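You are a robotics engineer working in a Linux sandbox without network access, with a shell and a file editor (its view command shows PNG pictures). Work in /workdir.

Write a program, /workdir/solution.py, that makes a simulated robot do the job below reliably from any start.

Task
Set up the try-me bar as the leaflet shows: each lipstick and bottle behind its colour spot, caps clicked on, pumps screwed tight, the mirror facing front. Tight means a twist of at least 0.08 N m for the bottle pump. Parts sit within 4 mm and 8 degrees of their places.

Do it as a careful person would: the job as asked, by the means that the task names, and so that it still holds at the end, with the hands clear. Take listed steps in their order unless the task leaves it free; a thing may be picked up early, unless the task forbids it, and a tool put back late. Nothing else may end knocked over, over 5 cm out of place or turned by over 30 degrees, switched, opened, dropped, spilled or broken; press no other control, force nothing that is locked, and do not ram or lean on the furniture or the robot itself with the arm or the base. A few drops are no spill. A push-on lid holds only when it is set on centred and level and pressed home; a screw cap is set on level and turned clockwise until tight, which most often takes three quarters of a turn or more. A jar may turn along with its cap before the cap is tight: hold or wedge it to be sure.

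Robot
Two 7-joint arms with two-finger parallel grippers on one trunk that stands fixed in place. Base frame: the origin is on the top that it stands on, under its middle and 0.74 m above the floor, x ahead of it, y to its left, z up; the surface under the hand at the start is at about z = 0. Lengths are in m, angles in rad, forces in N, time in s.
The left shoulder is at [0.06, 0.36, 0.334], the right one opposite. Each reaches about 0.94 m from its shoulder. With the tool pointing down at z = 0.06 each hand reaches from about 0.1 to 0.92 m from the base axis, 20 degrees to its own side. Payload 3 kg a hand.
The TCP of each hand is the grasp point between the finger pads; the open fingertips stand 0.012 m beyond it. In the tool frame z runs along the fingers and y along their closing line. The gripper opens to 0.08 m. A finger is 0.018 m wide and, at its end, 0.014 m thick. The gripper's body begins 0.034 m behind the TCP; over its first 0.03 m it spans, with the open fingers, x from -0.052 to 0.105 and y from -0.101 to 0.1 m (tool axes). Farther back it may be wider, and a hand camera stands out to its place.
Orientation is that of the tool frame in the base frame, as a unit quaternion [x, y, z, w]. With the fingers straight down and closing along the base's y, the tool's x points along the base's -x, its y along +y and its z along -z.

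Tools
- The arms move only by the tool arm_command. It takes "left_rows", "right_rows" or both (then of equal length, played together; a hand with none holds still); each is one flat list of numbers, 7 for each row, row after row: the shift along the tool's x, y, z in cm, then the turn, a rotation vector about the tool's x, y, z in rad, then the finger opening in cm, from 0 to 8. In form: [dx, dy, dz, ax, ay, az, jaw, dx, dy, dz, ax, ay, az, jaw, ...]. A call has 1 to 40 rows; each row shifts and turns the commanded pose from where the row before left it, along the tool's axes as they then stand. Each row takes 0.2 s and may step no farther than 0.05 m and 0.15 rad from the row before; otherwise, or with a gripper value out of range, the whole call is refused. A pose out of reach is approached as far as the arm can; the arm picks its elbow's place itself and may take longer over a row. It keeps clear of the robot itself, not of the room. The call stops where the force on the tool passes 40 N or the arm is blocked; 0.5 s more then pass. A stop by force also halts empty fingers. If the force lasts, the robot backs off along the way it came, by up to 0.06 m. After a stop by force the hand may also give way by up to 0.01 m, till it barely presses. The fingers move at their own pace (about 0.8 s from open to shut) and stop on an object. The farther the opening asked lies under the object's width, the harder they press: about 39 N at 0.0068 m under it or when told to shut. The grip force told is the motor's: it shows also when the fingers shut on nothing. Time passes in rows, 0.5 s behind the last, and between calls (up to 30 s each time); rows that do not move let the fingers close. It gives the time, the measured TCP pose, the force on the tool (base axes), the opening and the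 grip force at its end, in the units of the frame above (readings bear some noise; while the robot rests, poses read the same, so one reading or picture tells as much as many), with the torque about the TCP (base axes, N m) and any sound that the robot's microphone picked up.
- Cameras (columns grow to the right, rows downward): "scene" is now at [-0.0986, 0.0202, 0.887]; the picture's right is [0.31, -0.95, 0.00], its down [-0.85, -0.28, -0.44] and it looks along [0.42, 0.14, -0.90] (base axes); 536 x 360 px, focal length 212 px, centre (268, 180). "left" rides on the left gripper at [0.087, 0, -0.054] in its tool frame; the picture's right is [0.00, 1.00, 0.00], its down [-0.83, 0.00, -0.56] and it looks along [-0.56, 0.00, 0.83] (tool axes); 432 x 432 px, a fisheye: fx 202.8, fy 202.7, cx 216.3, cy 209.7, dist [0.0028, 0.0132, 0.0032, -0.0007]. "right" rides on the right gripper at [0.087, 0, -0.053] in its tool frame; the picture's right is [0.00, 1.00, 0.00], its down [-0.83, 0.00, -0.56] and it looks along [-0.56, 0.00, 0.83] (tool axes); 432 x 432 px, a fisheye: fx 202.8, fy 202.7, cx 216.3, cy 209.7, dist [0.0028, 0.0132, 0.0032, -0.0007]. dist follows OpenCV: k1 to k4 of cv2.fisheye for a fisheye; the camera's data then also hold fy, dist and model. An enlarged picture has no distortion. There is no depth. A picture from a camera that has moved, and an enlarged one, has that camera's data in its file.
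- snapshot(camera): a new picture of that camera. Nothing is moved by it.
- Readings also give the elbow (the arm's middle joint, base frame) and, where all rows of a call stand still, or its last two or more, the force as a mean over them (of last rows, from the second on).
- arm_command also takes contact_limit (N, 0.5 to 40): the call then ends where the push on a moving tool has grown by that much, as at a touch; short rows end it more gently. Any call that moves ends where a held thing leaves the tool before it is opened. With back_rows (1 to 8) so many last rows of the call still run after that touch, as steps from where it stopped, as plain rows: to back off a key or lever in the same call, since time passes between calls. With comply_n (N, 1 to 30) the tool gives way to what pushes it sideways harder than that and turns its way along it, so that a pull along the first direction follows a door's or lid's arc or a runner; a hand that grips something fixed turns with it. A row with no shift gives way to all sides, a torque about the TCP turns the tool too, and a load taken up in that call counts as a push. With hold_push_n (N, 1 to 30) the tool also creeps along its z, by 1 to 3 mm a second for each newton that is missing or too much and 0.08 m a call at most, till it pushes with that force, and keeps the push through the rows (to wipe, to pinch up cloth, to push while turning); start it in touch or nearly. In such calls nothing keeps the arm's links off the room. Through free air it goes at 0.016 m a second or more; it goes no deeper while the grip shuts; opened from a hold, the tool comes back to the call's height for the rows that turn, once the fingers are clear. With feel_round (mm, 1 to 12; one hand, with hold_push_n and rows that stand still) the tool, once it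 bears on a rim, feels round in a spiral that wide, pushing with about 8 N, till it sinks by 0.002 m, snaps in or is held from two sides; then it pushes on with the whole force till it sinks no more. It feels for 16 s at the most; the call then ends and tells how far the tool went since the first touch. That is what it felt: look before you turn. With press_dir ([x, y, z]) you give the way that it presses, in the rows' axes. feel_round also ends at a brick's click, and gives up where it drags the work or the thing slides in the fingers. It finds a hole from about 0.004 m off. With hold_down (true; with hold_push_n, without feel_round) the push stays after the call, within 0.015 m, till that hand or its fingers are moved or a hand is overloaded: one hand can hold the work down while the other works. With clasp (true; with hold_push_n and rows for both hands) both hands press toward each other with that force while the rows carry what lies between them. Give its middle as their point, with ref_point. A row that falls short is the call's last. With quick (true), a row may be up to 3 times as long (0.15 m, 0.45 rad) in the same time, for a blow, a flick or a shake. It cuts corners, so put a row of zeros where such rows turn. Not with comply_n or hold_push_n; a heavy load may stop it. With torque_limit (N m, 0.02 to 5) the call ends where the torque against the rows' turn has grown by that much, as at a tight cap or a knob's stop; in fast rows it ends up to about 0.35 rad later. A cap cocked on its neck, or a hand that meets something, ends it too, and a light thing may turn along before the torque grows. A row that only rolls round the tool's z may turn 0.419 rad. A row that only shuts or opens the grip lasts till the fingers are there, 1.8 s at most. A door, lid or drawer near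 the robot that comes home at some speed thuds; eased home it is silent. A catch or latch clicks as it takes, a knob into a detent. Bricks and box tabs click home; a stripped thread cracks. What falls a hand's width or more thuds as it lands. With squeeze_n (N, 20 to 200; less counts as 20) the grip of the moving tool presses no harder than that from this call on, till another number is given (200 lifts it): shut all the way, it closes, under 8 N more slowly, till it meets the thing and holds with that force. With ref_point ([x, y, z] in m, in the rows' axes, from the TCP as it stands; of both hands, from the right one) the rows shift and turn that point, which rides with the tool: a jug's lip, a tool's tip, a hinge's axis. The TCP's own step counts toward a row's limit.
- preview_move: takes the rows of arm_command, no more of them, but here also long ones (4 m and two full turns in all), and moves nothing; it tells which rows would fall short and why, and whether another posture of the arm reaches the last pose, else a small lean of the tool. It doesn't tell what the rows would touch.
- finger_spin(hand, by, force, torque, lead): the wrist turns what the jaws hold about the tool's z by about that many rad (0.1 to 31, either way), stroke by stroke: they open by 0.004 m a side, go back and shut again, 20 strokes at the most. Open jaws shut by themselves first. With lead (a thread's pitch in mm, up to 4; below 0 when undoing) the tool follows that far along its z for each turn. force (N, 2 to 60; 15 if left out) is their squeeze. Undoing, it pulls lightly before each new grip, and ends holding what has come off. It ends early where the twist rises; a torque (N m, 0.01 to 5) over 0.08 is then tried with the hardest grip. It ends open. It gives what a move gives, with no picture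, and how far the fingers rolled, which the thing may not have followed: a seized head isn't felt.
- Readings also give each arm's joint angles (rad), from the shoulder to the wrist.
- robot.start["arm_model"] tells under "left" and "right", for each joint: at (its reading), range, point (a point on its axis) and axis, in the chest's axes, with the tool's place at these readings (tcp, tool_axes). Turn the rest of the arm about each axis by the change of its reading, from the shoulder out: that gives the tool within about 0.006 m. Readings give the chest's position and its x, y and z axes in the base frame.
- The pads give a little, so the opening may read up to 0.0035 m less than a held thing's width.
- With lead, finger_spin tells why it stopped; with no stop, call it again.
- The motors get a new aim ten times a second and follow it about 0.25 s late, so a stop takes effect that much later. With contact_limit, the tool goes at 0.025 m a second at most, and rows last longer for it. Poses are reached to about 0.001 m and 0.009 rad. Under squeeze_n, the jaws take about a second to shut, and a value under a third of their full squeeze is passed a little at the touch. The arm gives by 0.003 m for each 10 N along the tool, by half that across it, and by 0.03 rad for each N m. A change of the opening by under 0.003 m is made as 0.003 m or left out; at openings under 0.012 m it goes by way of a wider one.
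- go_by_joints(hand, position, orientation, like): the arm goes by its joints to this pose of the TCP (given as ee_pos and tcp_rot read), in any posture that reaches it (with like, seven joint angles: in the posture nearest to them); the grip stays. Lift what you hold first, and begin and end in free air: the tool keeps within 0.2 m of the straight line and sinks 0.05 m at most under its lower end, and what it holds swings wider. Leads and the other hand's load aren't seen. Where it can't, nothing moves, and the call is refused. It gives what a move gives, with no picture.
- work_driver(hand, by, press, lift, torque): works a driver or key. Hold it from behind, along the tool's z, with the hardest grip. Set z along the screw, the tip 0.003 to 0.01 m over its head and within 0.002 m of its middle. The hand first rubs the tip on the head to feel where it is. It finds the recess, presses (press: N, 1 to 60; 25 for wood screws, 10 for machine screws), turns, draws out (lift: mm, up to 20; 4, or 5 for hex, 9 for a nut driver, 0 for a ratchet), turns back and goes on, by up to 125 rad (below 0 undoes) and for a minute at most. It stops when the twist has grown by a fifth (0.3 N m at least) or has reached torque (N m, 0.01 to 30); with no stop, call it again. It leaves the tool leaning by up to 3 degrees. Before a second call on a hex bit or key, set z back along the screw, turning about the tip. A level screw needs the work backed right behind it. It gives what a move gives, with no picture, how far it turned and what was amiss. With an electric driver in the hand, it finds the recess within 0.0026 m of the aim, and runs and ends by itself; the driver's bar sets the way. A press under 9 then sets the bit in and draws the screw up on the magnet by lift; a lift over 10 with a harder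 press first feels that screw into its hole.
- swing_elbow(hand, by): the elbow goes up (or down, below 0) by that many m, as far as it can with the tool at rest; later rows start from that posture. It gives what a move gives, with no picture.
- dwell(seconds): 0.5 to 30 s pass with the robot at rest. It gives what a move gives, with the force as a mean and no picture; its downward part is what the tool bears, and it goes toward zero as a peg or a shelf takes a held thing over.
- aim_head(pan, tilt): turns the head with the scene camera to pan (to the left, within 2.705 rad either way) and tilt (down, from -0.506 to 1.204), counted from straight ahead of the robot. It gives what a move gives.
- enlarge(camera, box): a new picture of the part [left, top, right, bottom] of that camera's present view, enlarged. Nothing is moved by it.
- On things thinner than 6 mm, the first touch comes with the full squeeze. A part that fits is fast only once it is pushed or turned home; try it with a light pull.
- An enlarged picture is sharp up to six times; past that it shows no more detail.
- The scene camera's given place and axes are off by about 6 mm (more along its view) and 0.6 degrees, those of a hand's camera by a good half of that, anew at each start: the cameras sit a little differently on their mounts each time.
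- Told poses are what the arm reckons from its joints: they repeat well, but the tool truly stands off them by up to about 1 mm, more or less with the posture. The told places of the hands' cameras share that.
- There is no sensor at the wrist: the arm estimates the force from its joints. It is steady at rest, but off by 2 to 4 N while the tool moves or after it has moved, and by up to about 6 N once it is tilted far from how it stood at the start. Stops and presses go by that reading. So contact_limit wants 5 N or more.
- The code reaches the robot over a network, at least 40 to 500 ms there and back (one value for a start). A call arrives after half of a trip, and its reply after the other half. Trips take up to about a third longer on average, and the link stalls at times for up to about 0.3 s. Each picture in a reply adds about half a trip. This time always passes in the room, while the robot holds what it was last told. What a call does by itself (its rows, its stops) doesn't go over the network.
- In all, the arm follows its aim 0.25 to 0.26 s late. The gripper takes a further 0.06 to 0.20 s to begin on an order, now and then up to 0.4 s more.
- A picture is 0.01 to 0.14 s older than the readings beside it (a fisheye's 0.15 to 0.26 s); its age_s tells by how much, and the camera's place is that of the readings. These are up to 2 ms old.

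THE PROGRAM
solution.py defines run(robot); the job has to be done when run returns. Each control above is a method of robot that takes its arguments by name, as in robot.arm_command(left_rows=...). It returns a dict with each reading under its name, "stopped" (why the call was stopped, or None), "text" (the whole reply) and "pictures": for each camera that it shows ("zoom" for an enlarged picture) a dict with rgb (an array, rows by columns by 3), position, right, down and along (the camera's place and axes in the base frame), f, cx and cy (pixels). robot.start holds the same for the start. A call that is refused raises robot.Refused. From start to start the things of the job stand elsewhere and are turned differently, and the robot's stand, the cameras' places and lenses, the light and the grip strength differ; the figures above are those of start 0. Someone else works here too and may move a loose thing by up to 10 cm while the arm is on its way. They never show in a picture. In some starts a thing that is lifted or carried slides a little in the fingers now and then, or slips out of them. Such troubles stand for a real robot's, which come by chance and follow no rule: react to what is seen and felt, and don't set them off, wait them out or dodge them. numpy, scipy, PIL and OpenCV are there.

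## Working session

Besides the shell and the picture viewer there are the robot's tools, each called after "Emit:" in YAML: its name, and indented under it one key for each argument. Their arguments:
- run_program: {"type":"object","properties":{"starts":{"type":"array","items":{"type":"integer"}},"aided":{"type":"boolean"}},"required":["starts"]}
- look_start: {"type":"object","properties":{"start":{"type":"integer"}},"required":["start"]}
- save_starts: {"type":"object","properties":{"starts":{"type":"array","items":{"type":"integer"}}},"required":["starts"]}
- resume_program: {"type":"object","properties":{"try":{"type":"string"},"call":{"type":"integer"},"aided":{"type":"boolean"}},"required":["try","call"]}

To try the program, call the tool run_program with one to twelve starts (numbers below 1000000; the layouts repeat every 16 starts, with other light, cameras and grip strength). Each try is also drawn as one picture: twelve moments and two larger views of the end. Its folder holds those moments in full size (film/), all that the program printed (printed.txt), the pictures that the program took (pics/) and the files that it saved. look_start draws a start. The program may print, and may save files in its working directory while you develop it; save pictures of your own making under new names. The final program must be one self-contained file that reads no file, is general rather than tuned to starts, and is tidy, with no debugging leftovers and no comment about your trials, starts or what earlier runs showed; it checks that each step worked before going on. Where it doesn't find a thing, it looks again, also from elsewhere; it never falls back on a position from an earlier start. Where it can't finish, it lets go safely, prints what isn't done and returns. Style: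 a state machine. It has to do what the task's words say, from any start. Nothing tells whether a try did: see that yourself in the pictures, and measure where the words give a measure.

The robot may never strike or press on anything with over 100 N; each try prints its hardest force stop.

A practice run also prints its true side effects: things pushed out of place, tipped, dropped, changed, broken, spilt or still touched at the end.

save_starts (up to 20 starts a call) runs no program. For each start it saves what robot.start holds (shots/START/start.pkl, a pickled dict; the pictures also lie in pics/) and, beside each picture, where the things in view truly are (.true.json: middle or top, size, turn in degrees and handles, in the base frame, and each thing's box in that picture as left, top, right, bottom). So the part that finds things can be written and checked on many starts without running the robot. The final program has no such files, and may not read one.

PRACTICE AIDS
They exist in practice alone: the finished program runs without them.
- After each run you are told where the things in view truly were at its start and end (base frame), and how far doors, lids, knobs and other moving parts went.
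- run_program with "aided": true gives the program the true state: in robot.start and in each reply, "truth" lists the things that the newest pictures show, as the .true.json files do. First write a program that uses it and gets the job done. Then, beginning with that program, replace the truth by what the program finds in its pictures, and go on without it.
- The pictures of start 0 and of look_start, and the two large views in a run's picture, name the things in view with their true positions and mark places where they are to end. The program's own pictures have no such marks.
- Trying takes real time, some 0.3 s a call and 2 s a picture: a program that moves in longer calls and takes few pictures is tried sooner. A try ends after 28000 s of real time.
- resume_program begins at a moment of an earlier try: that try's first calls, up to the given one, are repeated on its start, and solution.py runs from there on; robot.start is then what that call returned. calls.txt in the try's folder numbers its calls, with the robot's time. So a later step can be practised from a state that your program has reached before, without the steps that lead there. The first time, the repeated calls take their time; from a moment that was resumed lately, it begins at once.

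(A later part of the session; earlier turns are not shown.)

```bash
cd /workdir; cat src/p1* src/p2*
```

```text
"""Sets up the try-me bar: bottles, pumps, swab pot and mirror, lipsticks, caps.

Lengths are in metres, angles in radians, poses are 4x4 matrices in the base frame.
"""
import copy
import enum
import functools
import itertools
from dataclasses import dataclass, replace

import cv2
import numpy as np
from scipy import ndimage
from scipy.optimize import least_squares, linear_sum_assignment
from scipy.spatial.transform import Rotation

MM = 1e-3
DEG = np.pi / 180


# ---------------------------------------------------------------- poses

def pose(position=(0, 0, 0), turn=(0, 0, 0)):
    """The pose with this position and this rotation vector."""
    T = np.eye(4)
    T[:3, :3] = Rotation.from_rotvec(np.array(turn, float)).as_matrix()
    T[:3, 3] = position
    return T


def upright(x=0.0, y=0.0, z=0.0, yaw=0.0):
    return pose((x, y, z), (0, 0, yaw))


def raised(T, by):
    return upright(z=by) @ T


def inverse(T):
    return np.linalg.inv(T)


def apply(T, points):
    return np.asarray(points) @ T[:3, :3].T + T[:3, 3]


def turn_of(T):
    return Rotation.from_matrix(T[:3, :3]).as_rotvec()


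def yaw_of(T):
    return np.arctan2(T[1, 0], T[0, 0])


def lean_of(T):
    return np.arccos(np.clip(T[2, 2], -1, 1))


def norm(v):
    return np.sqrt(np.einsum("...i,...i", v, v))


def unit(v):
    return v / np.maximum(norm(v), 1e-12)[..., None]


def wrapped(angle, period=2 * np.pi):
    return (angle + period / 2) % period - period / 2


def gap(A, B):
    """The level distance between two poses."""
    return norm(A[:2, 3] - B[:2, 3])


# ---------------------------------------------------------------- shapes

def corners_of(low, high):
    return np.array(list(itertools.product(*zip(low, high))))


def line(a, b, step):
    """Points and tangents along a straight edge."""
    a, b = np.array(a, float), np.array(b, float)
    n = int(np.clip(norm(b - a) / step, 5, 24))
    share = (np.arange(n)[:, None] + 1) / (n + 1)
    return a + share * (b - a), np.tile(unit(b - a), (n, 1))


def circle(x, y, z, radius, step):
    """Points and tangents along a level circle."""
    a = np.linspace(0, 2 * np.pi, max(12, int(2 * np.pi * radius / step)), endpoint=False)
    return (np.c_[x + radius * np.cos(a), y + radius * np.sin(a), z + 0 * a],
            np.c_[-np.sin(a), np.cos(a), 0 * a])


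class Block:
    """A box with level faces; its sizes are given in mm."""

    def __init__(self, width, depth, low, high, x=0, y=0):
        self.middle = np.array([x, y, (low + high) / 2]) * MM
        self.half = np.array([width, depth, high - low]) * MM / 2

    def distance(self, points):
        q = np.abs(points - self.middle) - self.half
        return norm(np.maximum(q, 0)) + np.minimum(q.max(-1), 0)

    def edges(self, eye, step):
        corners = np.unique(corners_of(self.middle - self.half, self.middle + self.half), axis=0)
        return [line(a, b, step) for a, b in itertools.combinations(corners, 2) if (a != b).sum() == 1]

    def skin(self, step):
        ticks = [np.linspace(-half, half, int(2 * half / step) + 2) for half in self.half]
        faces = [np.meshgrid(*(t[[0, -1]] if k == axis else t for k, t in enumerate(ticks))) for axis in range(3)]
        return self.middle + np.concatenate([np.stack(face, -1).reshape(-1, 3) for face in faces])


class Round(Block):
    """An upright cylinder; its sizes are given in mm."""

    def __init__(self, diameter, low, high, x=0, y=0):
        super().__init__(diameter, diameter, low, high, x, y)

    def distance(self, points):
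        p = points - self.middle
        q = np.stack([norm(p[..., :2]), np.abs(p[..., 2])], -1) - self.half[1:]
        return norm(np.maximum(q, 0)) + np.minimum(q.max(-1), 0)

    def edges(self, eye, step):
        (x, y, z), (radius, _, half) = self.middle, self.half
        edges = [circle(x, y, level, radius, step) for level in {z - half, z + half}]
        away = np.hypot(eye[0] - x, eye[1] - y)
        if half > 0 and away > 1.2 * radius:
            for side in (-1, 1):
                a = np.arctan2(eye[1] - y, eye[0] - x) + side * np.arccos(radius / away)
                u, v = x + radius * np.cos(a), y + radius * np.sin(a)
                edges.append(line((u, v, z - half), (u, v, z + half), step))
        return edges

    def skin(self, step):
        p = super().skin(step) - self.middle
        return self.middle + np.c_[unit(p[:, :2]) * np.abs(p[:, :2]).max(1)[:, None], p[:, 2]]


class Shape:
    """Solids with sharp edges, flat marks on them, and soft solids that only take up room.

    The origin is in the middle of the foot; period is the turn after which it looks the same (0: round).
    One that is slotted stands in a slot, where it may lean a little about its x axis.
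    """

    def __init__(self, solids, marks=(), soft=(), period=2 * np.pi, step=1.5 * MM, slotted=False):
        self.drawn = [*solids, *marks]
        self.solids = [*solids, *soft]
        self.period, self.step, self.slotted = period, step, slotted
        self.low = np.min([s.middle - s.half for s in self.solids], 0)
        self.high = np.max([s.middle + s.half for s in self.solids], 0)
        self.middle = (self.low + self.high) / 2
        self.corners = corners_of(self.low, self.high)

    def distance(self, points):
        return np.min([s.distance(points) for s in self.solids], 0)

    def shows_yaw(self, T):
        return self.period > 0 or np.sin(lean_of(T)) > 0.5

    def wobbles(self, T):
        return self.slotted and abs(T[2, 2]) > 0.98

    def around(self, T, margin):
        """The corners of a box that holds the shape in the pose T, with a margin."""
        return apply(T, corners_of(self.low - margin, self.high + margin))

    @functools.lru_cache
    def skin(self, step):
        """Points all over its surface, about step apart."""
        return np.concatenate([s.skin(step) for s in self.solids])

    def hides(self, eye, points):
        """Which of the points the shape hides from the eye (all in its own frame)."""
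        way = eye - points
        with np.errstate(divide="ignore", invalid="ignore"):
            a, b = (self.low - points) / way, (self.high - points) / way
        enter, leave = np.minimum(a, b).max(1).clip(0, 1), np.maximum(a, b).min(1).clip(0, 1)
        hidden = leave > enter
        if hidden.any():
            share = enter[hidden, None] + (leave - enter)[hidden, None] * np.linspace(0, 1, 24) ** 1.5
            rays = points[hidden, None] + share[..., None] * way[hidden, None]
            hidden[hidden] = (self.distance(rays) < -0.05 * MM).any(1)
        return hidden

    def edges(self, eye):
        """Points and tangents of the edges that show from the eye."""
        pieces = [piece for s in self.drawn for piece in s.edges(eye, self.step)]
        points, tangents = (np.concatenate(part) for part in zip(*pieces))
        shown = ~self.hides(eye, points)
        return points[shown], tangents[shown]


# ---------------------------------------------------------------- pictures

FAINT_EDGE = 0.012
FINE = (1.2, 0.8, 0.6)


def sample(image, pixels):
    """The image's values at these (column, row) places, interpolated."""
    flat = np.float32(pixels).reshape(-1, 2)
    grid = np.pad(flat, ((0, 512 - len(flat) % 512), (0, 0))).reshape(-1, 512, 2)
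    values = cv2.remap(image, grid, None, cv2.INTER_LINEAR, borderMode=cv2.BORDER_REPLICATE)
    return values.reshape(grid.size // 2, -1)[:len(flat)].reshape(pixels.shape[:-1] + image.shape[2:])


def blurred(image, sigma):
    return cv2.GaussianBlur(np.float32(image), (0, 0), sigma)


def disc(radius):
    return cv2.getStructuringElement(cv2.MORPH_ELLIPSE, (2 * int(radius) + 1,) * 2)


def stitched(pictures):
    """One picture from enlarged pictures that a camera took from one place."""
    f = min(picture["f"] for picture in pictures)
    spans = [(np.array([(0, 0), p["rgb"].shape[1::-1]]) - (p["cx"], p["cy"])) * f / p["f"] for p in pictures]
    low, high = np.min(spans, (0, 1)), np.max(spans, (0, 1))
    total = 0
    for picture, span in zip(pictures, spans):
        scale, rgb = f / picture["f"], picture["rgb"]
        weight = np.outer(*(np.bartlett(n + 2)[1:-1] for n in rgb.shape[:2]))[..., None] ** 2
        warp = np.c_[scale * np.eye(2), span[0] - low + (scale - 1) / 2]
        total += cv2.warpAffine(np.dstack([rgb * weight, weight]), warp, np.int32(high - low))
    nearest = ndimage.distance_transform_edt(total[..., 3] == 0, return_distances=False, return_indices=True)
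    total = total[tuple(nearest)]
    return dict(pictures[0], rgb=total[..., :3] / total[..., 3:], f=f, cx=-low[0], cy=-low[1])


class View:
    """An enlarged picture. mend corrects its camera's told pose; white is the table's colour in it.

    screens lists the shapes, with their poses, that may hide something from it.
    """

    def __init__(self, picture, mend, white):
        self.told = np.eye(4)
        axes = np.array([picture["right"], picture["down"], picture["along"]]).T
        self.told[:3, :3] = Rotation.from_matrix(axes).as_matrix()
        self.told[:3, 3] = picture["position"]
        self.camera, self.white = self.told @ mend, white
        self.f = picture["f"]
        self.centre = np.array([picture["cx"], picture["cy"]]) - 0.5
        self.rgb = blurred(picture["rgb"], 0.8)
        self.tone = np.log(self.rgb + 25)
        self.detail = blurred(norm(blurred(self.tone, 1.0) - blurred(self.tone, 2.5)), 2)
        self.size = np.array(self.rgb.shape[1::-1])
        self.screens, self.grains = [], {}

    @property
    def eye(self):
        return self.camera[:3, 3]

    def behind(self, screens):
        """The same view with more screens."""
        view = copy.copy(self)
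        view.screens = [*self.screens, *screens]
        return view

    def project(self, points):
        q = (points - self.eye) @ self.camera[:3, :3]
        return q[..., :2] / np.maximum(q[..., 2:], 1e-4) * self.f + self.centre

    def on_level(self, pixels, z):
        """Where the rays through these pixels meet the level z."""
        flat = (pixels - self.centre) / self.f
        rays = np.concatenate([flat, np.ones_like(flat[..., :1])], -1) @ self.camera[:3, :3].T
        return self.eye + rays * (z - self.eye[2]) / np.minimum(rays[..., 2:], -1e-4)

    def frames(self, points):
        pixels = self.project(points)
        return ((pixels > 3) & (pixels < self.size - 4)).all(-1)

    def shows(self, points):
        shown = self.frames(points)
        for shape, T in self.screens:
            back = inverse(T)
            shown[shown] = ~shape.hides(apply(back, self.eye), apply(back, points[shown]))
        return shown

    def pixel(self, point):
        """The size of a pixel at this point."""
        return max((point - self.eye) @ self.camera[:3, 2], 0.01) / self.f

    def colours(self, points):
        """The hue in degrees and the depth of the colour seen at these points."""
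        red, green, blue = np.moveaxis(np.log(sample(self.rgb, self.project(points)) / self.white + 0.1), -1, 0)
        a, b = red - green, (red + green - 2 * blue) / np.sqrt(3)
        return np.degrees(np.arctan2(b, a)), np.hypot(a, b)

    def grain(self, sigma):
        """For each pixel, twice the angle of the edge's normal, as a vector that is long at clear edges."""
        sigma = max(round(2 * sigma) / 2, 0.7)
        if sigma not in self.grains:
            soft = blurred(self.tone, sigma) * np.float32(np.hypot(sigma, 1.2) / 10)
            gx, gy = cv2.Sobel(soft, cv2.CV_32F, 1, 0), cv2.Sobel(soft, cv2.CV_32F, 0, 1)
            xx, xy, yy = (np.einsum("ijk,ijk->ij", *pair) for pair in ((gx, gx), (gx, gy), (gy, gy)))
            self.grains[sigma] = np.dstack([xx - yy, 2 * xy]) / (xx + yy + (3 * FAINT_EDGE) ** 2)[..., None] ** 0.85
        return self.grains[sigma]

    def strange(self):
        """Two masks: where the table should show past the screens, and where something else shows there."""
        pixels = np.dstack(np.meshgrid(*(np.arange(2, n - 2, 5) for n in self.size)))
        table = cv2.erode(cv2.resize(np.uint8(self.shows(self.on_level(pixels, 0))), self.size), disc(7))
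        busy = np.uint8(self.detail > 0.011 + np.percentile(self.detail, 30))
        regions, _ = ndimage.label(cv2.morphologyEx(busy, cv2.MORPH_CLOSE, disc(5)) == 0)
        enclosed = np.uint8((regions == 0) | (np.bincount(regions.ravel())[regions] < 4000))
        return np.float32(np.dstack([table, table * cv2.erode(enclosed, disc(2))]))

    def unexplained(self):
        """A mask of the pixels in which none of the screens shows."""
        mask = np.ones(self.size[::-1], np.float32)
        for shape, T in self.screens:
            for solid in shape.solids:
                points = apply(T, solid.skin(10 * MM))
                pixels = self.project(points[(points - self.eye) @ self.camera[:3, 2] > 10 * MM])
                if len(pixels):
                    cv2.fillConvexPoly(mask, cv2.convexHull(np.int32(pixels)), 0)
        return cv2.erode(mask, disc(3))

    def outline(self, shape, T):
        """The shape's visible edge points (own frame), their pixels and their normals there."""
        points, tangents = shape.edges(apply(inverse(T), self.eye))
        shown = self.shows(apply(T, points))
        points, tangents = points[shown], tangents[shown]
        pixels = self.project(apply(T, points))
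        along = self.project(apply(T, points + 0.1 * MM * tangents)) - pixels
        long = norm(along) * self.pixel(T[:3, 3]) > 0.02 * MM
        return points[long], pixels[long], unit(along[long])[:, ::-1] * (1, -1)

    def edges_near(self, pixels, normals, reach):
        """For each pixel, the offset along its normal to the likeliest edge, and that edge's strength."""
        offsets = np.arange(-reach - 1.5, reach + 1.6, 0.5)
        across = pixels[:, None] + offsets[:, None] * normals[:, None]
        aside = normals[:, None, ::-1] * (1, -1)
        profile = np.mean([sample(self.tone, across + k * aside) for k in (-2, -1, 0, 1, 2)], 0)
        slope, offsets = norm(profile[:, 2:] - profile[:, :-2]), offsets[2:-2]
        before, here, after = slope[:, :-2], slope[:, 1:-1], slope[:, 2:]
        peaks = here * ((here >= before) & (here >= after))
        best = (np.sqrt(peaks) * np.exp(-(offsets / reach) ** 2)).argmax(1)
        before, here, after, strength = (a[np.arange(len(best)), best] for a in (before, here, after, peaks))
        finer = 0.25 * (after - before) / np.maximum(2 * here - before - after, 1e-6)
        return offsets[best] + finer.clip(-0.25, 0.25), strength


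def fit_edges(views, shape, T, free=None, reaches=(2, *FINE), axes=None):
    """Moves the shape till its edges lie on the pictures' edges, and returns its pose.

    free marks the shifts and turns that may change, in the frame axes; if these are left out, the
    shape moves as on a table. reaches are the search widths in mm.
    """
    if free is None:
        free = (1, 1, 0, shape.wobbles(T), 0, shape.shows_yaw(T))
    nudges = np.diag([0.1 * MM] * 3 + [0.003] * 3)[np.flatnonzero(free)]

    def moved(by):
        frame = upright(*apply(T, shape.middle), yaw_of(T)) if axes is None else axes
        return frame @ pose(by[:3], by[3:]) @ inverse(frame) @ T

    for reach in reaches:
        rows, nudged = [], [moved(nudge) for nudge in nudges]
        for view in views:
            points, pixels, normals = view.outline(shape, T)
            if len(points) >= 10:
                width = max(reach * MM / view.pixel(apply(T, points.mean(0))), 2.0)
                offsets, strength = view.edges_near(pixels, normals, width)
                slopes = [((view.project(apply(N, points)) - pixels) * normals).sum(1) for N in nudged]
                rows.append(np.column_stack([strength, offsets / width, *(s / width for s in slopes)]))
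        if not rows:
            break
        rows = np.concatenate(rows)
        strength, offsets, slopes = rows[:, 0], rows[:, 1], rows[:, 2:]
        trust = strength ** 2 / (strength ** 2 + (2 * FAINT_EDGE) ** 2)
        step = np.zeros(len(nudges))
        for spread in (0.7, 0.5, 0.3, 0.3):
            weights = trust / (1 + ((offsets - slopes @ step) / spread) ** 2) ** 2
            step = np.linalg.solve(slopes.T * weights @ slopes + 1e-3 * np.eye(len(nudges)),
                                   slopes.T * weights @ offsets)
        T = moved(step @ nudges)
    return T


def outline_share(views, shape, T):
    """The share of the shape's outline that lies on edges which run the same way."""
    met = [np.zeros(10)]
    for view in views:
        points, pixels, normals = view.outline(shape, T)
        if len(points) >= 10:
            near = max(0.5 * MM / view.pixel(apply(T, points.mean(0))), 1.0)
            offsets, strength = view.edges_near(pixels, normals, 2 * near)
            nx, ny = normals.T
            grain = unit(sample(view.grain(0), pixels + offsets[:, None] * normals))
            alike = (grain * np.c_[nx * nx - ny * ny, 2 * nx * ny]).sum(1) > 0.7
            met.append(alike & (strength > FAINT_EDGE) & (np.abs(offsets) < near))
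    return np.concatenate(met).mean()


def edge_scores(views, shape, T, shifts, blur):
    """For each shift of the pose T, how well the shape's outline meets edges."""
    scores = np.zeros(len(shifts))
    for view in views:
        points, _, normals = view.outline(shape, T)
        if len(points) >= 10:
            nx, ny = normals.T
            met = sample(view.grain(blur / view.pixel(T[:3, 3])), view.project(apply(T, points) + shifts[:, None]))
            scores += (met[..., 0] * (nx * nx - ny * ny) + met[..., 1] * (2 * nx * ny)).clip(0).mean(1)
    return scores


def search_edges(views, shape, guesses, shifts, blur):
    """Of all guessed poses, each moved by all shifts, the one whose outline meets the most edges."""
    scores = np.array([edge_scores(views, shape, T, shifts, blur) for T in guesses])
    guess, shift = np.unravel_index(scores.argmax(), scores.shape)
    return pose(shifts[shift]) @ guesses[guess]


def spread_over(reach, step, u=(1, 0, 0), v=(0, 1, 0)):
    """A grid of shifts along the directions u and v."""
    ticks = np.arange(-round(reach / step), round(reach / step) + 1) * step
    return (ticks[:, None, None] * np.asarray(u) + ticks[None, :, None] * np.asarray(v)).reshape(-1, 3)


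def fit_resting(views, shape, T, reach, turns=(0,)):
    """The pose of a thing that rests within reach of the pose T, turned by about one of the turns."""
    step, middle = np.clip(reach / 8, 0.8 * MM, 4 * MM), pose(apply(T, shape.middle))
    guesses = [middle @ upright(yaw=turn) @ inverse(middle) @ T for turn in (turns if shape.shows_yaw(T) else [0])]
    if shape.wobbles(T):
        guesses = [guess @ pose(turn=(lean * DEG, 0, 0)) for guess in guesses for lean in np.arange(-6, 7, 1.5)]
    T = search_edges(views, shape, guesses, spread_over(reach, step), step / 2)
    return fit_edges(views, shape, T, reaches=(max(2, step / MM), 1.6, 1.0, 0.6))


def fit_held(view, shape, T):
    """The pose of a thing that hung in the pose T before the camera, and may have slid down since."""
    axes = upright(yaw=yaw_of(view.camera))
    T = fit_edges([view], shape, T, (1, 0, 0, 0, 0, 0), (1.5, 1), axes)
    kept = fit_edges([view], shape, T, (1, 1, 0, shape.slotted, 0, shape.slotted), FINE)
    slid = search_edges([view], shape, [T], np.outer(np.arange(-32, 3), (0, 0, 0.5 * MM)), 0.3 * MM)
    slid, free = (fit_edges([view], shape, slid, (1, away, 1, 0, 0, 0), FINE, axes) for away in (0, 1))
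    lower = T[2, 3] - max(slid[2, 3], free[2, 3]) > 1.5 * MM
    return slid if lower and outline_share([view], shape, slid) > outline_share([view], shape, kept) else kept
```

```bash
cd /workdir; cat src/p3* src/p4*
```

```text
# ---------------------------------------------------------------- the robot

DOWN = pose(turn=(0, np.pi, 0))
CAMERA_MOUNT = pose((0.087, 0, -0.0535), (0, -0.595, 0)) @ upright(yaw=np.pi / 2)
WIDE_OPEN = 0.08
ROW_LIMIT = 40
WRIST_BEHIND, WRIST_ASIDE, WRIST_NEAREST, WRIST_FARTHEST, WRIST_TWIST = 0.207, 0.088, 0.306, 0.76, 2.65
UNDER_WRIST = np.array([(x, y, 0.8 * max(np.hypot(x, y) - 0.08, 0) - 0.06) for x, y, _ in spread_over(0.18, 0.03)])
PLAIN_POSE, PLAIN_JOINTS = upright(0.48, 0, 0.45) @ DOWN, (-0.25, 0.0, 2.05, 0.0, 1.35, 0.0)
STAND = Shape([Round(106, 0, 50), Block(150, 56, 40, 125)]), np.eye(4)


class Setback(Exception):
    """A step did not go as planned; the job takes stock and tries again."""


@functools.lru_cache
def hand_shape(opening):
    """The gripper, open by so many mm, with its camera and the wrist, in the tool's frame."""
    fingers = [Block(width, outer - inner, low, high, y=side * (opening + outer + inner) / 2)
               for side in (-1, 1)
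               for width, inner, outer, low, high in ((18, 0, 15, -7, 12), (20, 6, 21, -15, -7), (21, 9, 27, -34, -15))]
    return Shape([*fingers, Block(46, 206, -55, -34)],
                 soft=[Block(64, 206, -110, -55), Block(28, 34, -91, -50, x=-42), Block(40, 32, -90, -60, x=93),
                       Block(18, 32, -60, -52, x=91), Block(50, 14, -105, -72, x=55), Block(50, 180, -165, -110),
                       Round(112, -290, -110)])


def limb(a, b, thickness):
    """The shape and the pose of a link that runs from the point a to the point b."""
    way, cap = unit(b - a), 0.4 * thickness
    return (Shape([Round(thickness, -cap, norm(b - a) / MM + cap)]),
            pose(a, unit(np.cross((0, 0, 1), way)) * np.arccos(way[2])))


def steps_between(A, B, stride, swing=0.0):
    """The poses along the straight way from A to B, which turns by swing about the vertical."""
    turn = turn_of(inverse(A) @ upright(yaw=-swing) @ B)
    n = int(max(norm(B[:3, 3] - A[:3, 3]) / stride, (norm(turn) + abs(swing)) / (4 * stride))) + 1
    return [pose(A[:3, 3] + (B - A)[:3, 3] * share, (0, 0, swing * share)) @ pose(-A[:3, 3]) @ A @ pose(turn=turn * share)
            for share in np.arange(1, n + 1) / n]


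class Camera:
    """One of the robot's cameras. mend corrects its told pose; white is the table's colour in it."""

    def __init__(self, robot, name):
        self.robot, self.name = robot, name
        self.whole = robot.snapshot(camera=name)["pictures"][name]
        self.mend, self.white = np.eye(4), np.full(3, 180.0)

    def enlarge(self, *groups):
        """One view from an enlarged picture of each group of pixels."""
        size, pictures = np.array(self.whole["rgb"].shape[1::-1]), []
        for pixels in groups:
            low = np.clip(pixels.min(0), 0, size - 24)
            box = [float(v) for v in (*low, *np.clip(pixels.max(0), low + 24, size))]
            pictures.append(self.robot.enlarge(camera=self.name, box=box)["pictures"]["zoom"])
        return View(stitched(pictures) if len(pictures) > 1 else pictures[0], self.mend, self.white)


class Rig:
    """The robot with its newest readings, what it has heard, its two arms and its scene camera.

    wall is the pose of the wall ahead, which counts as out of reach till it has been seen.
    """

    def __init__(self, robot):
        self.robot, self.heard, self.wall = robot, "", upright(2.0)
        self.readings = robot.aim_head(pan=0.1, tilt=1.08)
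        self.camera = Camera(robot, "scene")
        self.arms = [Arm(self, "left"), Arm(self, "right")]

    def act(self, control, **arguments):
        self.readings = getattr(self.robot, control)(**arguments)
        self.heard += self.readings["text"].partition("heard:")[2].partition("\n")[0]
        return self.readings

    def look(self, *groups):
        """A view of these groups of points from the scene camera, which knows what the robot hides."""
        whole = View(self.camera.whole, self.camera.mend, self.camera.white)
        view = self.camera.enlarge(*(whole.project(points) for points in groups))
        return view.behind([STAND, *(part for arm in self.arms for part in arm.body())])


class Arm:
    """One arm with its gripper and camera; aim is the pose and jaw the opening that it was last told.

    doubts lists the poses that it had trouble with, each with the cost of trying it again.
    """

    def __init__(self, rig, side):
        self.rig, self.side = rig, side
        self.sign = 1 if side == "left" else -1
        self.shoulder = np.array([0.06, 0.36 * self.sign, 0.334])
        self.column = limb(self.shoulder * (1, 1, 0), self.shoulder, 190)
        self.camera = Camera(rig.robot, side)
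        self.aim, self.jaw, self.doubts = self.tool, WIDE_OPEN, []

    def reading(self, name):
        return np.array(self.rig.readings[f"{self.side}_{name}"])

    @property
    def tool(self):
        return pose(self.reading("ee_pos"), Rotation.from_quat(self.reading("tcp_rot")).as_rotvec())

    @property
    def opening(self):
        return float(self.reading("opening"))

    @property
    def holding(self):
        return self.jaw == 0 and self.opening > 2 * MM

    def body(self):
        elbow, wrist = self.reading("elbow"), apply(self.tool, (0, 0, -WRIST_BEHIND))
        return [self.column, limb(self.shoulder, elbow, 220), limb(elbow, wrist, 220),
                (hand_shape(round(self.opening / MM)), self.tool)]

    def posture(self, T):
        """The wrist's distance and bearing from the shoulder, and its twist from the middle of its range."""
        x, y = (T[..., k, 3] - WRIST_BEHIND * T[..., k, 2] - self.shoulder[k] for k in (0, 1))
        bearing, heading = np.arctan2(y, x), np.arctan2(-T[..., 0, 1], T[..., 1, 1])
        return np.hypot(x, y), bearing, wrapped(heading - bearing + self.sign * np.pi / 4)

    def wall_room(self, T):
        """The room to spare between the wall and the wrist, which needs more of it as the hand leans."""
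        return self.rig.wall[0, 3] - T[..., 0, 3] + WRIST_BEHIND * T[..., 0, 2] - 0.07 - 0.1 * norm(T[..., :2, 2])

    def underside(self, T):
        """The low points of the wrist and the forearm, which hang the lower the more the fingers point outward."""
        bearing, along = self.posture(T)[1], T[:3, 2]
        out = np.array([np.cos(bearing), np.sin(bearing), 0])
        sag = 0.1 * norm(along[:2]) * np.clip(0.35 + along @ out / 0.3, -0.5, 1)
        back = unit((out @ along) * along - out) * (1, 1, 0)
        points = apply(T, (0, 0, -WRIST_BEHIND)) + WRIST_ASIDE * back - (0, 0, sag) + UNDER_WRIST
        return points[points[:, 2] < 0.15]

    def within_reach(self, T):
        """The pose T, moved away from the shoulder or the wall if it is too near to them."""
        distance, bearing, _ = self.posture(T)
        T = upright(*max(WRIST_NEAREST + MM - distance, 0) * np.array([np.cos(bearing), np.sin(bearing)])) @ T
        hand_room = self.rig.wall[0, 3] - apply(T, hand_shape(0).skin(20 * MM))[:, 0].max() - 15 * MM
        return upright(min(self.wall_room(T) - MM, hand_room, 0)) @ T

    def route(self, start, goal, level, stride):
        """The poses on the way up to the level, across round the shoulder, and down to the goal."""
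        A, B = (raised(T, max(level - T[2, 3], 0)) for T in (start, goal))
        across = steps_between(A, B, stride, sum(self.posture(B)[1:]) - sum(self.posture(A)[1:]))
        path = [start, A, A, *map(self.within_reach, across[:-1]), B, B, goal, goal]
        return [T for pair in zip(path, path[1:]) for T in steps_between(*pair, 1.05 * stride)]

    def rows(self, poses):
        rows = []
        for A, B in zip([self.aim, *poses], poses):
            step = inverse(A) @ B
            rows += [*step[:3, 3] * 100, *turn_of(step), self.jaw * 100]
        return {f"{self.side}_rows": [float(v) for v in rows]}

    def reaches(self, poses):
        """Whether the arm could follow these poses."""
        return "every row is in reach" in self.rig.robot.preview_move(**self.rows(poses[:ROW_LIMIT]))["text"]

    def play(self, poses, **options):
        """Plays one row for each pose. Returns the reply; the aim follows where the arm stopped short."""
        held = self.holding
        reply = self.rig.act("arm_command", **self.rows(poses), **options)
        miss = inverse(poses[-1]) @ self.tool
        short = norm(miss[:3, 3]) > 2.5 * MM or norm(turn_of(miss)) > 0.025
        self.aim = self.tool if short or reply["stopped"] else poses[-1]
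        if held and (not self.holding or "left the tool" in str(reply["stopped"])):
            raise Setback(f"the {self.side} hand has lost what it held")
        return reply

    def follow(self, poses):
        """Moves through free air."""
        for first in range(0, len(poses), ROW_LIMIT):
            stretch = poses[first:first + ROW_LIMIT]
            stopped = self.play(stretch)["stopped"]
            miss = inverse(stretch[-1]) @ self.tool
            if stopped or norm(miss[:3, 3]) > 12 * MM or norm(turn_of(miss)) > 0.05:
                raise Setback(f"the {self.side} arm did not get there ({stopped or 'out of reach'})")

    def move(self, goal):
        self.follow([*steps_between(self.aim, goal, 0.025), goal])

    def swing(self, bearing):
        """Lifts the hand high and swings it round the shoulder to this bearing, in the arm's plain posture."""
        now = self.posture(self.aim)[1]
        bearings = np.linspace(now, bearing, int(abs(bearing - now) / 1.4) + 2)
        poses = [upright(*self.shoulder[:2], 0, b) @ PLAIN_POSE for b in bearings]
        if norm((self.aim - poses[0])[:3, 3]) > 20 * MM:
            try:
                self.follow(self.route(self.aim, poses[0], 0.33, 0.035))
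            except Setback:
                if self.tool[2, 3] < 0.3:
                    raise
        for b, T in zip(bearings[1:], poses[1:]):
            joints = [float(-self.sign * b), *PLAIN_JOINTS]
            if np.abs(self.reading("joint angles") - joints).max() > 0.2:
                self.rig.act("go_by_joints", hand=self.side, position=T[:3, 3].tolist(), like=joints,
                             orientation=Rotation.from_matrix(T[:3, :3]).as_quat().tolist())
                self.aim = self.tool

    def park(self):
        self.swing(1.6 * self.sign)

    def settle(self, goal, point=(0, 0, 0)):
        """Moves to the goal, then nudges the tool till this point of it is where the goal puts it."""
        self.move(goal)
        for _ in range(4):
            miss = inverse(self.tool) @ goal
            if norm((apply(miss, point) - point) * (1, 1, 0.5)) < 0.4 * MM and norm(turn_of(miss)) < 0.01:
                break
            self.play([self.aim @ pose(0.8 * miss[:3, 3], 0.8 * turn_of(miss))])
        self.aim = goal

    def feel_down(self, depth, force):
        """Goes straight down by depth or till the push has grown by force. Returns the reply."""
        return self.play(steps_between(self.aim, raised(self.aim, -depth), max(2 * MM, depth / 35)),
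                         contact_limit=force)

    def sink_to(self, level, beyond=0.0):
        """Goes gently down to the level, and beyond, unless it bears on something. Returns how far it is short."""
        for force in (6, 9):
            if self.tool[2, 3] > level + 2 * MM:
                self.feel_down(self.aim[2, 3] - level + beyond, force)
        return self.tool[2, 3] - level

    def grip(self, opening, squeeze=200):
        self.jaw = min(opening, WIDE_OPEN)
        self.rig.act("arm_command", **self.rows([self.aim] * 2), squeeze_n=squeeze)

    def look(self, points):
        """A view of these points from the hand's camera, which knows what the robot hides."""
        lens, q = self.camera.whole, apply(inverse(self.tool @ CAMERA_MOUNT @ self.camera.mend), points)
        angle = np.minimum(np.arctan2(norm(q[:, :2]), q[:, 2]), 0.9)
        bent = angle * np.polyval([*lens["dist"][::-1], 1], angle ** 2)
        view = self.camera.enlarge(unit(q[:, :2]) * bent[:, None] * lens["f"] + (lens["cx"], lens["cy"]))
        return view.behind([STAND, self.column, (Shape(hand_shape(round(self.opening / MM)).drawn), self.tool)])


# ---------------------------------------------------------------- the things of the job

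@dataclass(eq=False)
class Paint:
    """A colour: its hue and the hue's spread in degrees, and the range of its depth."""
    hue: float
    spread: float
    palest: float
    deepest: float

    def matches(self, view, points):
        hue, depth = view.colours(points)
        beyond = depth - depth.clip(self.palest, self.deepest)
        return np.exp(-(wrapped(hue - self.hue, 360) / self.spread) ** 4 - (beyond / 0.04) ** 2)


class Speckle:
    """The look of a bundle of swabs: light, colourless and full of fine detail."""

    @staticmethod
    def matches(view, points):
        around = view.project(points)[..., None, :] + spread_over(4, 4)[:, :2]
        light = (sample(view.rgb, around) / view.white).mean((-2, -1)) > 0.35
        return (sample(view.detail, around).min(-1) / 0.04 - 0.7).clip(0, 1) * light * (view.colours(points)[1] < 0.1)


class Shade:
    """The look of clear plastic: colourless, and a little darker than the table all round it."""

    @staticmethod
    def matches(view, points):
        ring = circle(0, 0, 0, 26 * MM, 12 * MM)[0]
        inside, around = (sample(view.tone, view.project(points[..., None, :] + r)).mean(-1) for r in (ring / 5, ring))
        darker = np.percentile(around, 40, -1) - inside.mean(-1)
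        return (darker / 0.05).clip(0, 1) * (darker < 0.45) * (view.colours(points)[1] < 0.16)


@dataclass(eq=False)
class Kind:
    """A sort of thing. stance is its pose over its place on the table; standing so, it shows its paint between
    the heights painted (mm). However it lies, it shows the paint badge at the points badged.

    The fingers hold it by its width, with squeeze (N) at most: from above at one of the heights grips (mm),
    from the side at one of the heights waists.
    """
    name: str
    shape: Shape
    stance: np.ndarray = None
    paint: Paint = None
    painted: tuple = ()
    badge: Paint = None
    badged: np.ndarray = None
    width: float = 0.0
    grips: tuple = ()
    waists: tuple = ()
    squeeze: float = 200


def on_axis(*heights):
    return np.outer(heights, (0, 0, MM))


BAR_TOP = 32
GOLD = Paint(77, 9, 0.5, 1.4)
LIPSTICK_COLUMNS, BOTTLE_COLUMNS = (-99, -33, 33, 99), (-112, -46)
SPOTS = ([Round(21.5, BAR_TOP, BAR_TOP, x, -56) for x in LIPSTICK_COLUMNS]
         + [Round(18.6, BAR_TOP, BAR_TOP, x, 8) for x in BOTTLE_COLUMNS])
SPOT_PLACES = np.array([spot.middle for spot in SPOTS])
LIPSTICK_SHAPE = Shape([Block(19.1, 19.1, 0, 35.8), Round(15, 35.8, 50.6)], soft=[Round(12.5, 50.6, 71)], period=np.pi / 2)
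BOTTLE_SHAPE = Shape([Block(36, 36, 0, 61.6), Round(18, 61.6, 72.7)], [Round(11.7, 72.7, 72.7)], period=np.pi / 2, step=2 * MM)
MIRROR_GLASS = Block(61.8, 0, 27.7, 120.7, y=-3)
MIRROR_FACE = np.concatenate([on_axis(8, 14, 20, 40, 55, 70, 85, 105, 111, 117) + (x * MM, 0, 0) for x in range(-20, 21, 10)])

BAR = Kind("bar", Shape([], [*SPOTS, Block(290, 144, BAR_TOP, BAR_TOP)], [Block(290, 144, 0, BAR_TOP)], step=3 * MM))
LEAFLET = Kind("leaflet", Shape([], [Block(420, 297, 0, 0, y=148.5)], [Block(420, 297, -40, 0, y=148.5)], step=8 * MM),
               pose((0, 0, 4 * MM), (60 * DEG, 0, 0)))
HOLDER = Kind("pump holder", Shape([Block(110, 50, 0, 56)], period=np.pi, step=4 * MM), upright())
REST = Kind("mirror rest", Shape([Block(96, 50, 0, 22)], period=np.pi, step=4 * MM), upright())
BOTTLES = [Kind(f"{name} bottle", BOTTLE_SHAPE, upright(), paint, (48, 62), paint,
                np.concatenate([on_axis(64, 70), corners_of((-16, -16, 2), (16, 16, 60)) * MM]),
                width=36 * MM, grips=(54, 60, 64), waists=(46, 28))
           for name, paint in (("buff", Paint(62, 8, 0.3, 0.48)), ("pecan", Paint(62, 7, 0.56, 0.8)))]
LIPSTICKS = [Kind(f"{name} lipstick", LIPSTICK_SHAPE, upright(), paint, (8, 66), paint, on_axis(18, 5, 31, 55, 64),
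                  width=19.5 * MM, grips=(41,), waists=(31, 14))
             for name, paint in (("ruby", Paint(26, 12, 0.55, 1.7)), ("coral", Paint(51, 9, 0.62, 1.4)),
                                 ("petal", Paint(5, 15, 0.3, 0.52)), ("plum", Paint(-32, 22, 0.17, 0.8)))]
PUMP = Kind("pump", Shape([Round(24.7, 0, 19.5), Round(15.4, 26.3, 39), Round(4, -48, 0)], [], [Round(9, 19.5, 26.3)], 0),
            upright(z=56 * MM), GOLD, (3, 17), GOLD, on_axis(10, 4, 16),
            width=25 * MM, grips=(14.5, 17.5, 21), waists=(12,))
MIRROR = Kind("mirror", Shape([Block(69.6, 6, 0, 124.6)], [MIRROR_GLASS], period=np.pi, step=4 * MM, slotted=True),
              pose((0, 0, 4 * MM), (-3 * DEG, 0, 0)), Paint(7, 16, 0.13, 0.33), (122, 125), Paint(5, 22, 0.11, 0.42),
              np.concatenate([on_axis(12, 122.5), *(on_axis(2, 42, 82, 122.5) + (x * MM, 0, 0) for x in (-33.5, 33.5))]),
              width=6 * MM, grips=(110, 116), waists=(98, 66, 34))
POT = Kind("swab pot", Shape([Round(36.2, 1, 57.6)], [Round(33, 57.6, 57.6)], [Round(30, 57.6, 78)], 0),
           upright(), Speckle, (64, 76), Speckle, on_axis(69),
           width=36 * MM, grips=(51, 58), waists=(48, 28), squeeze=25)
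CAP = Kind("cap", Shape([Round(21, 0, 40.8)], [Round(21, 5.5, 5.5)], period=0),
           upright(), Shade, (8, 36), Paint(75, 9, 0.3, 1.4),
           np.concatenate([on_axis(3), circle(0, 0, 3 * MM, 9.5 * MM, 10 * MM)[0]]),
           width=20.5 * MM, grips=(32, 40), waists=(32, 16), squeeze=25)
CAPPED_SHAPE = Shape([Block(19.1, 19.1, 0, 35.8), Round(21, 36, 76.8)], [Round(21, 41.5, 41.5)], period=np.pi / 2)
CAPPED = {kind: replace(kind, name=f"capped {kind.name}", shape=CAPPED_SHAPE, painted=(8, 33), badged=on_axis(18, 5, 31),
                        width=CAP.width, grips=(68, 76), waists=(31, 56, 14), squeeze=CAP.squeeze)
          for kind in LIPSTICKS}
WALL = Shape([], [Block(0, 200, 0, 0, y=y) for y in range(-400, 500, 200)], [Block(20, 1500, 500, 500, x=10)], step=8 * MM)
MIRROR_IN_REST = Shape([Block(69, 6, 18, 125), Block(96, 50, -4, 18)], step=4 * MM)
PUMP_SEATS = (-32 * MM, 32 * MM)
```

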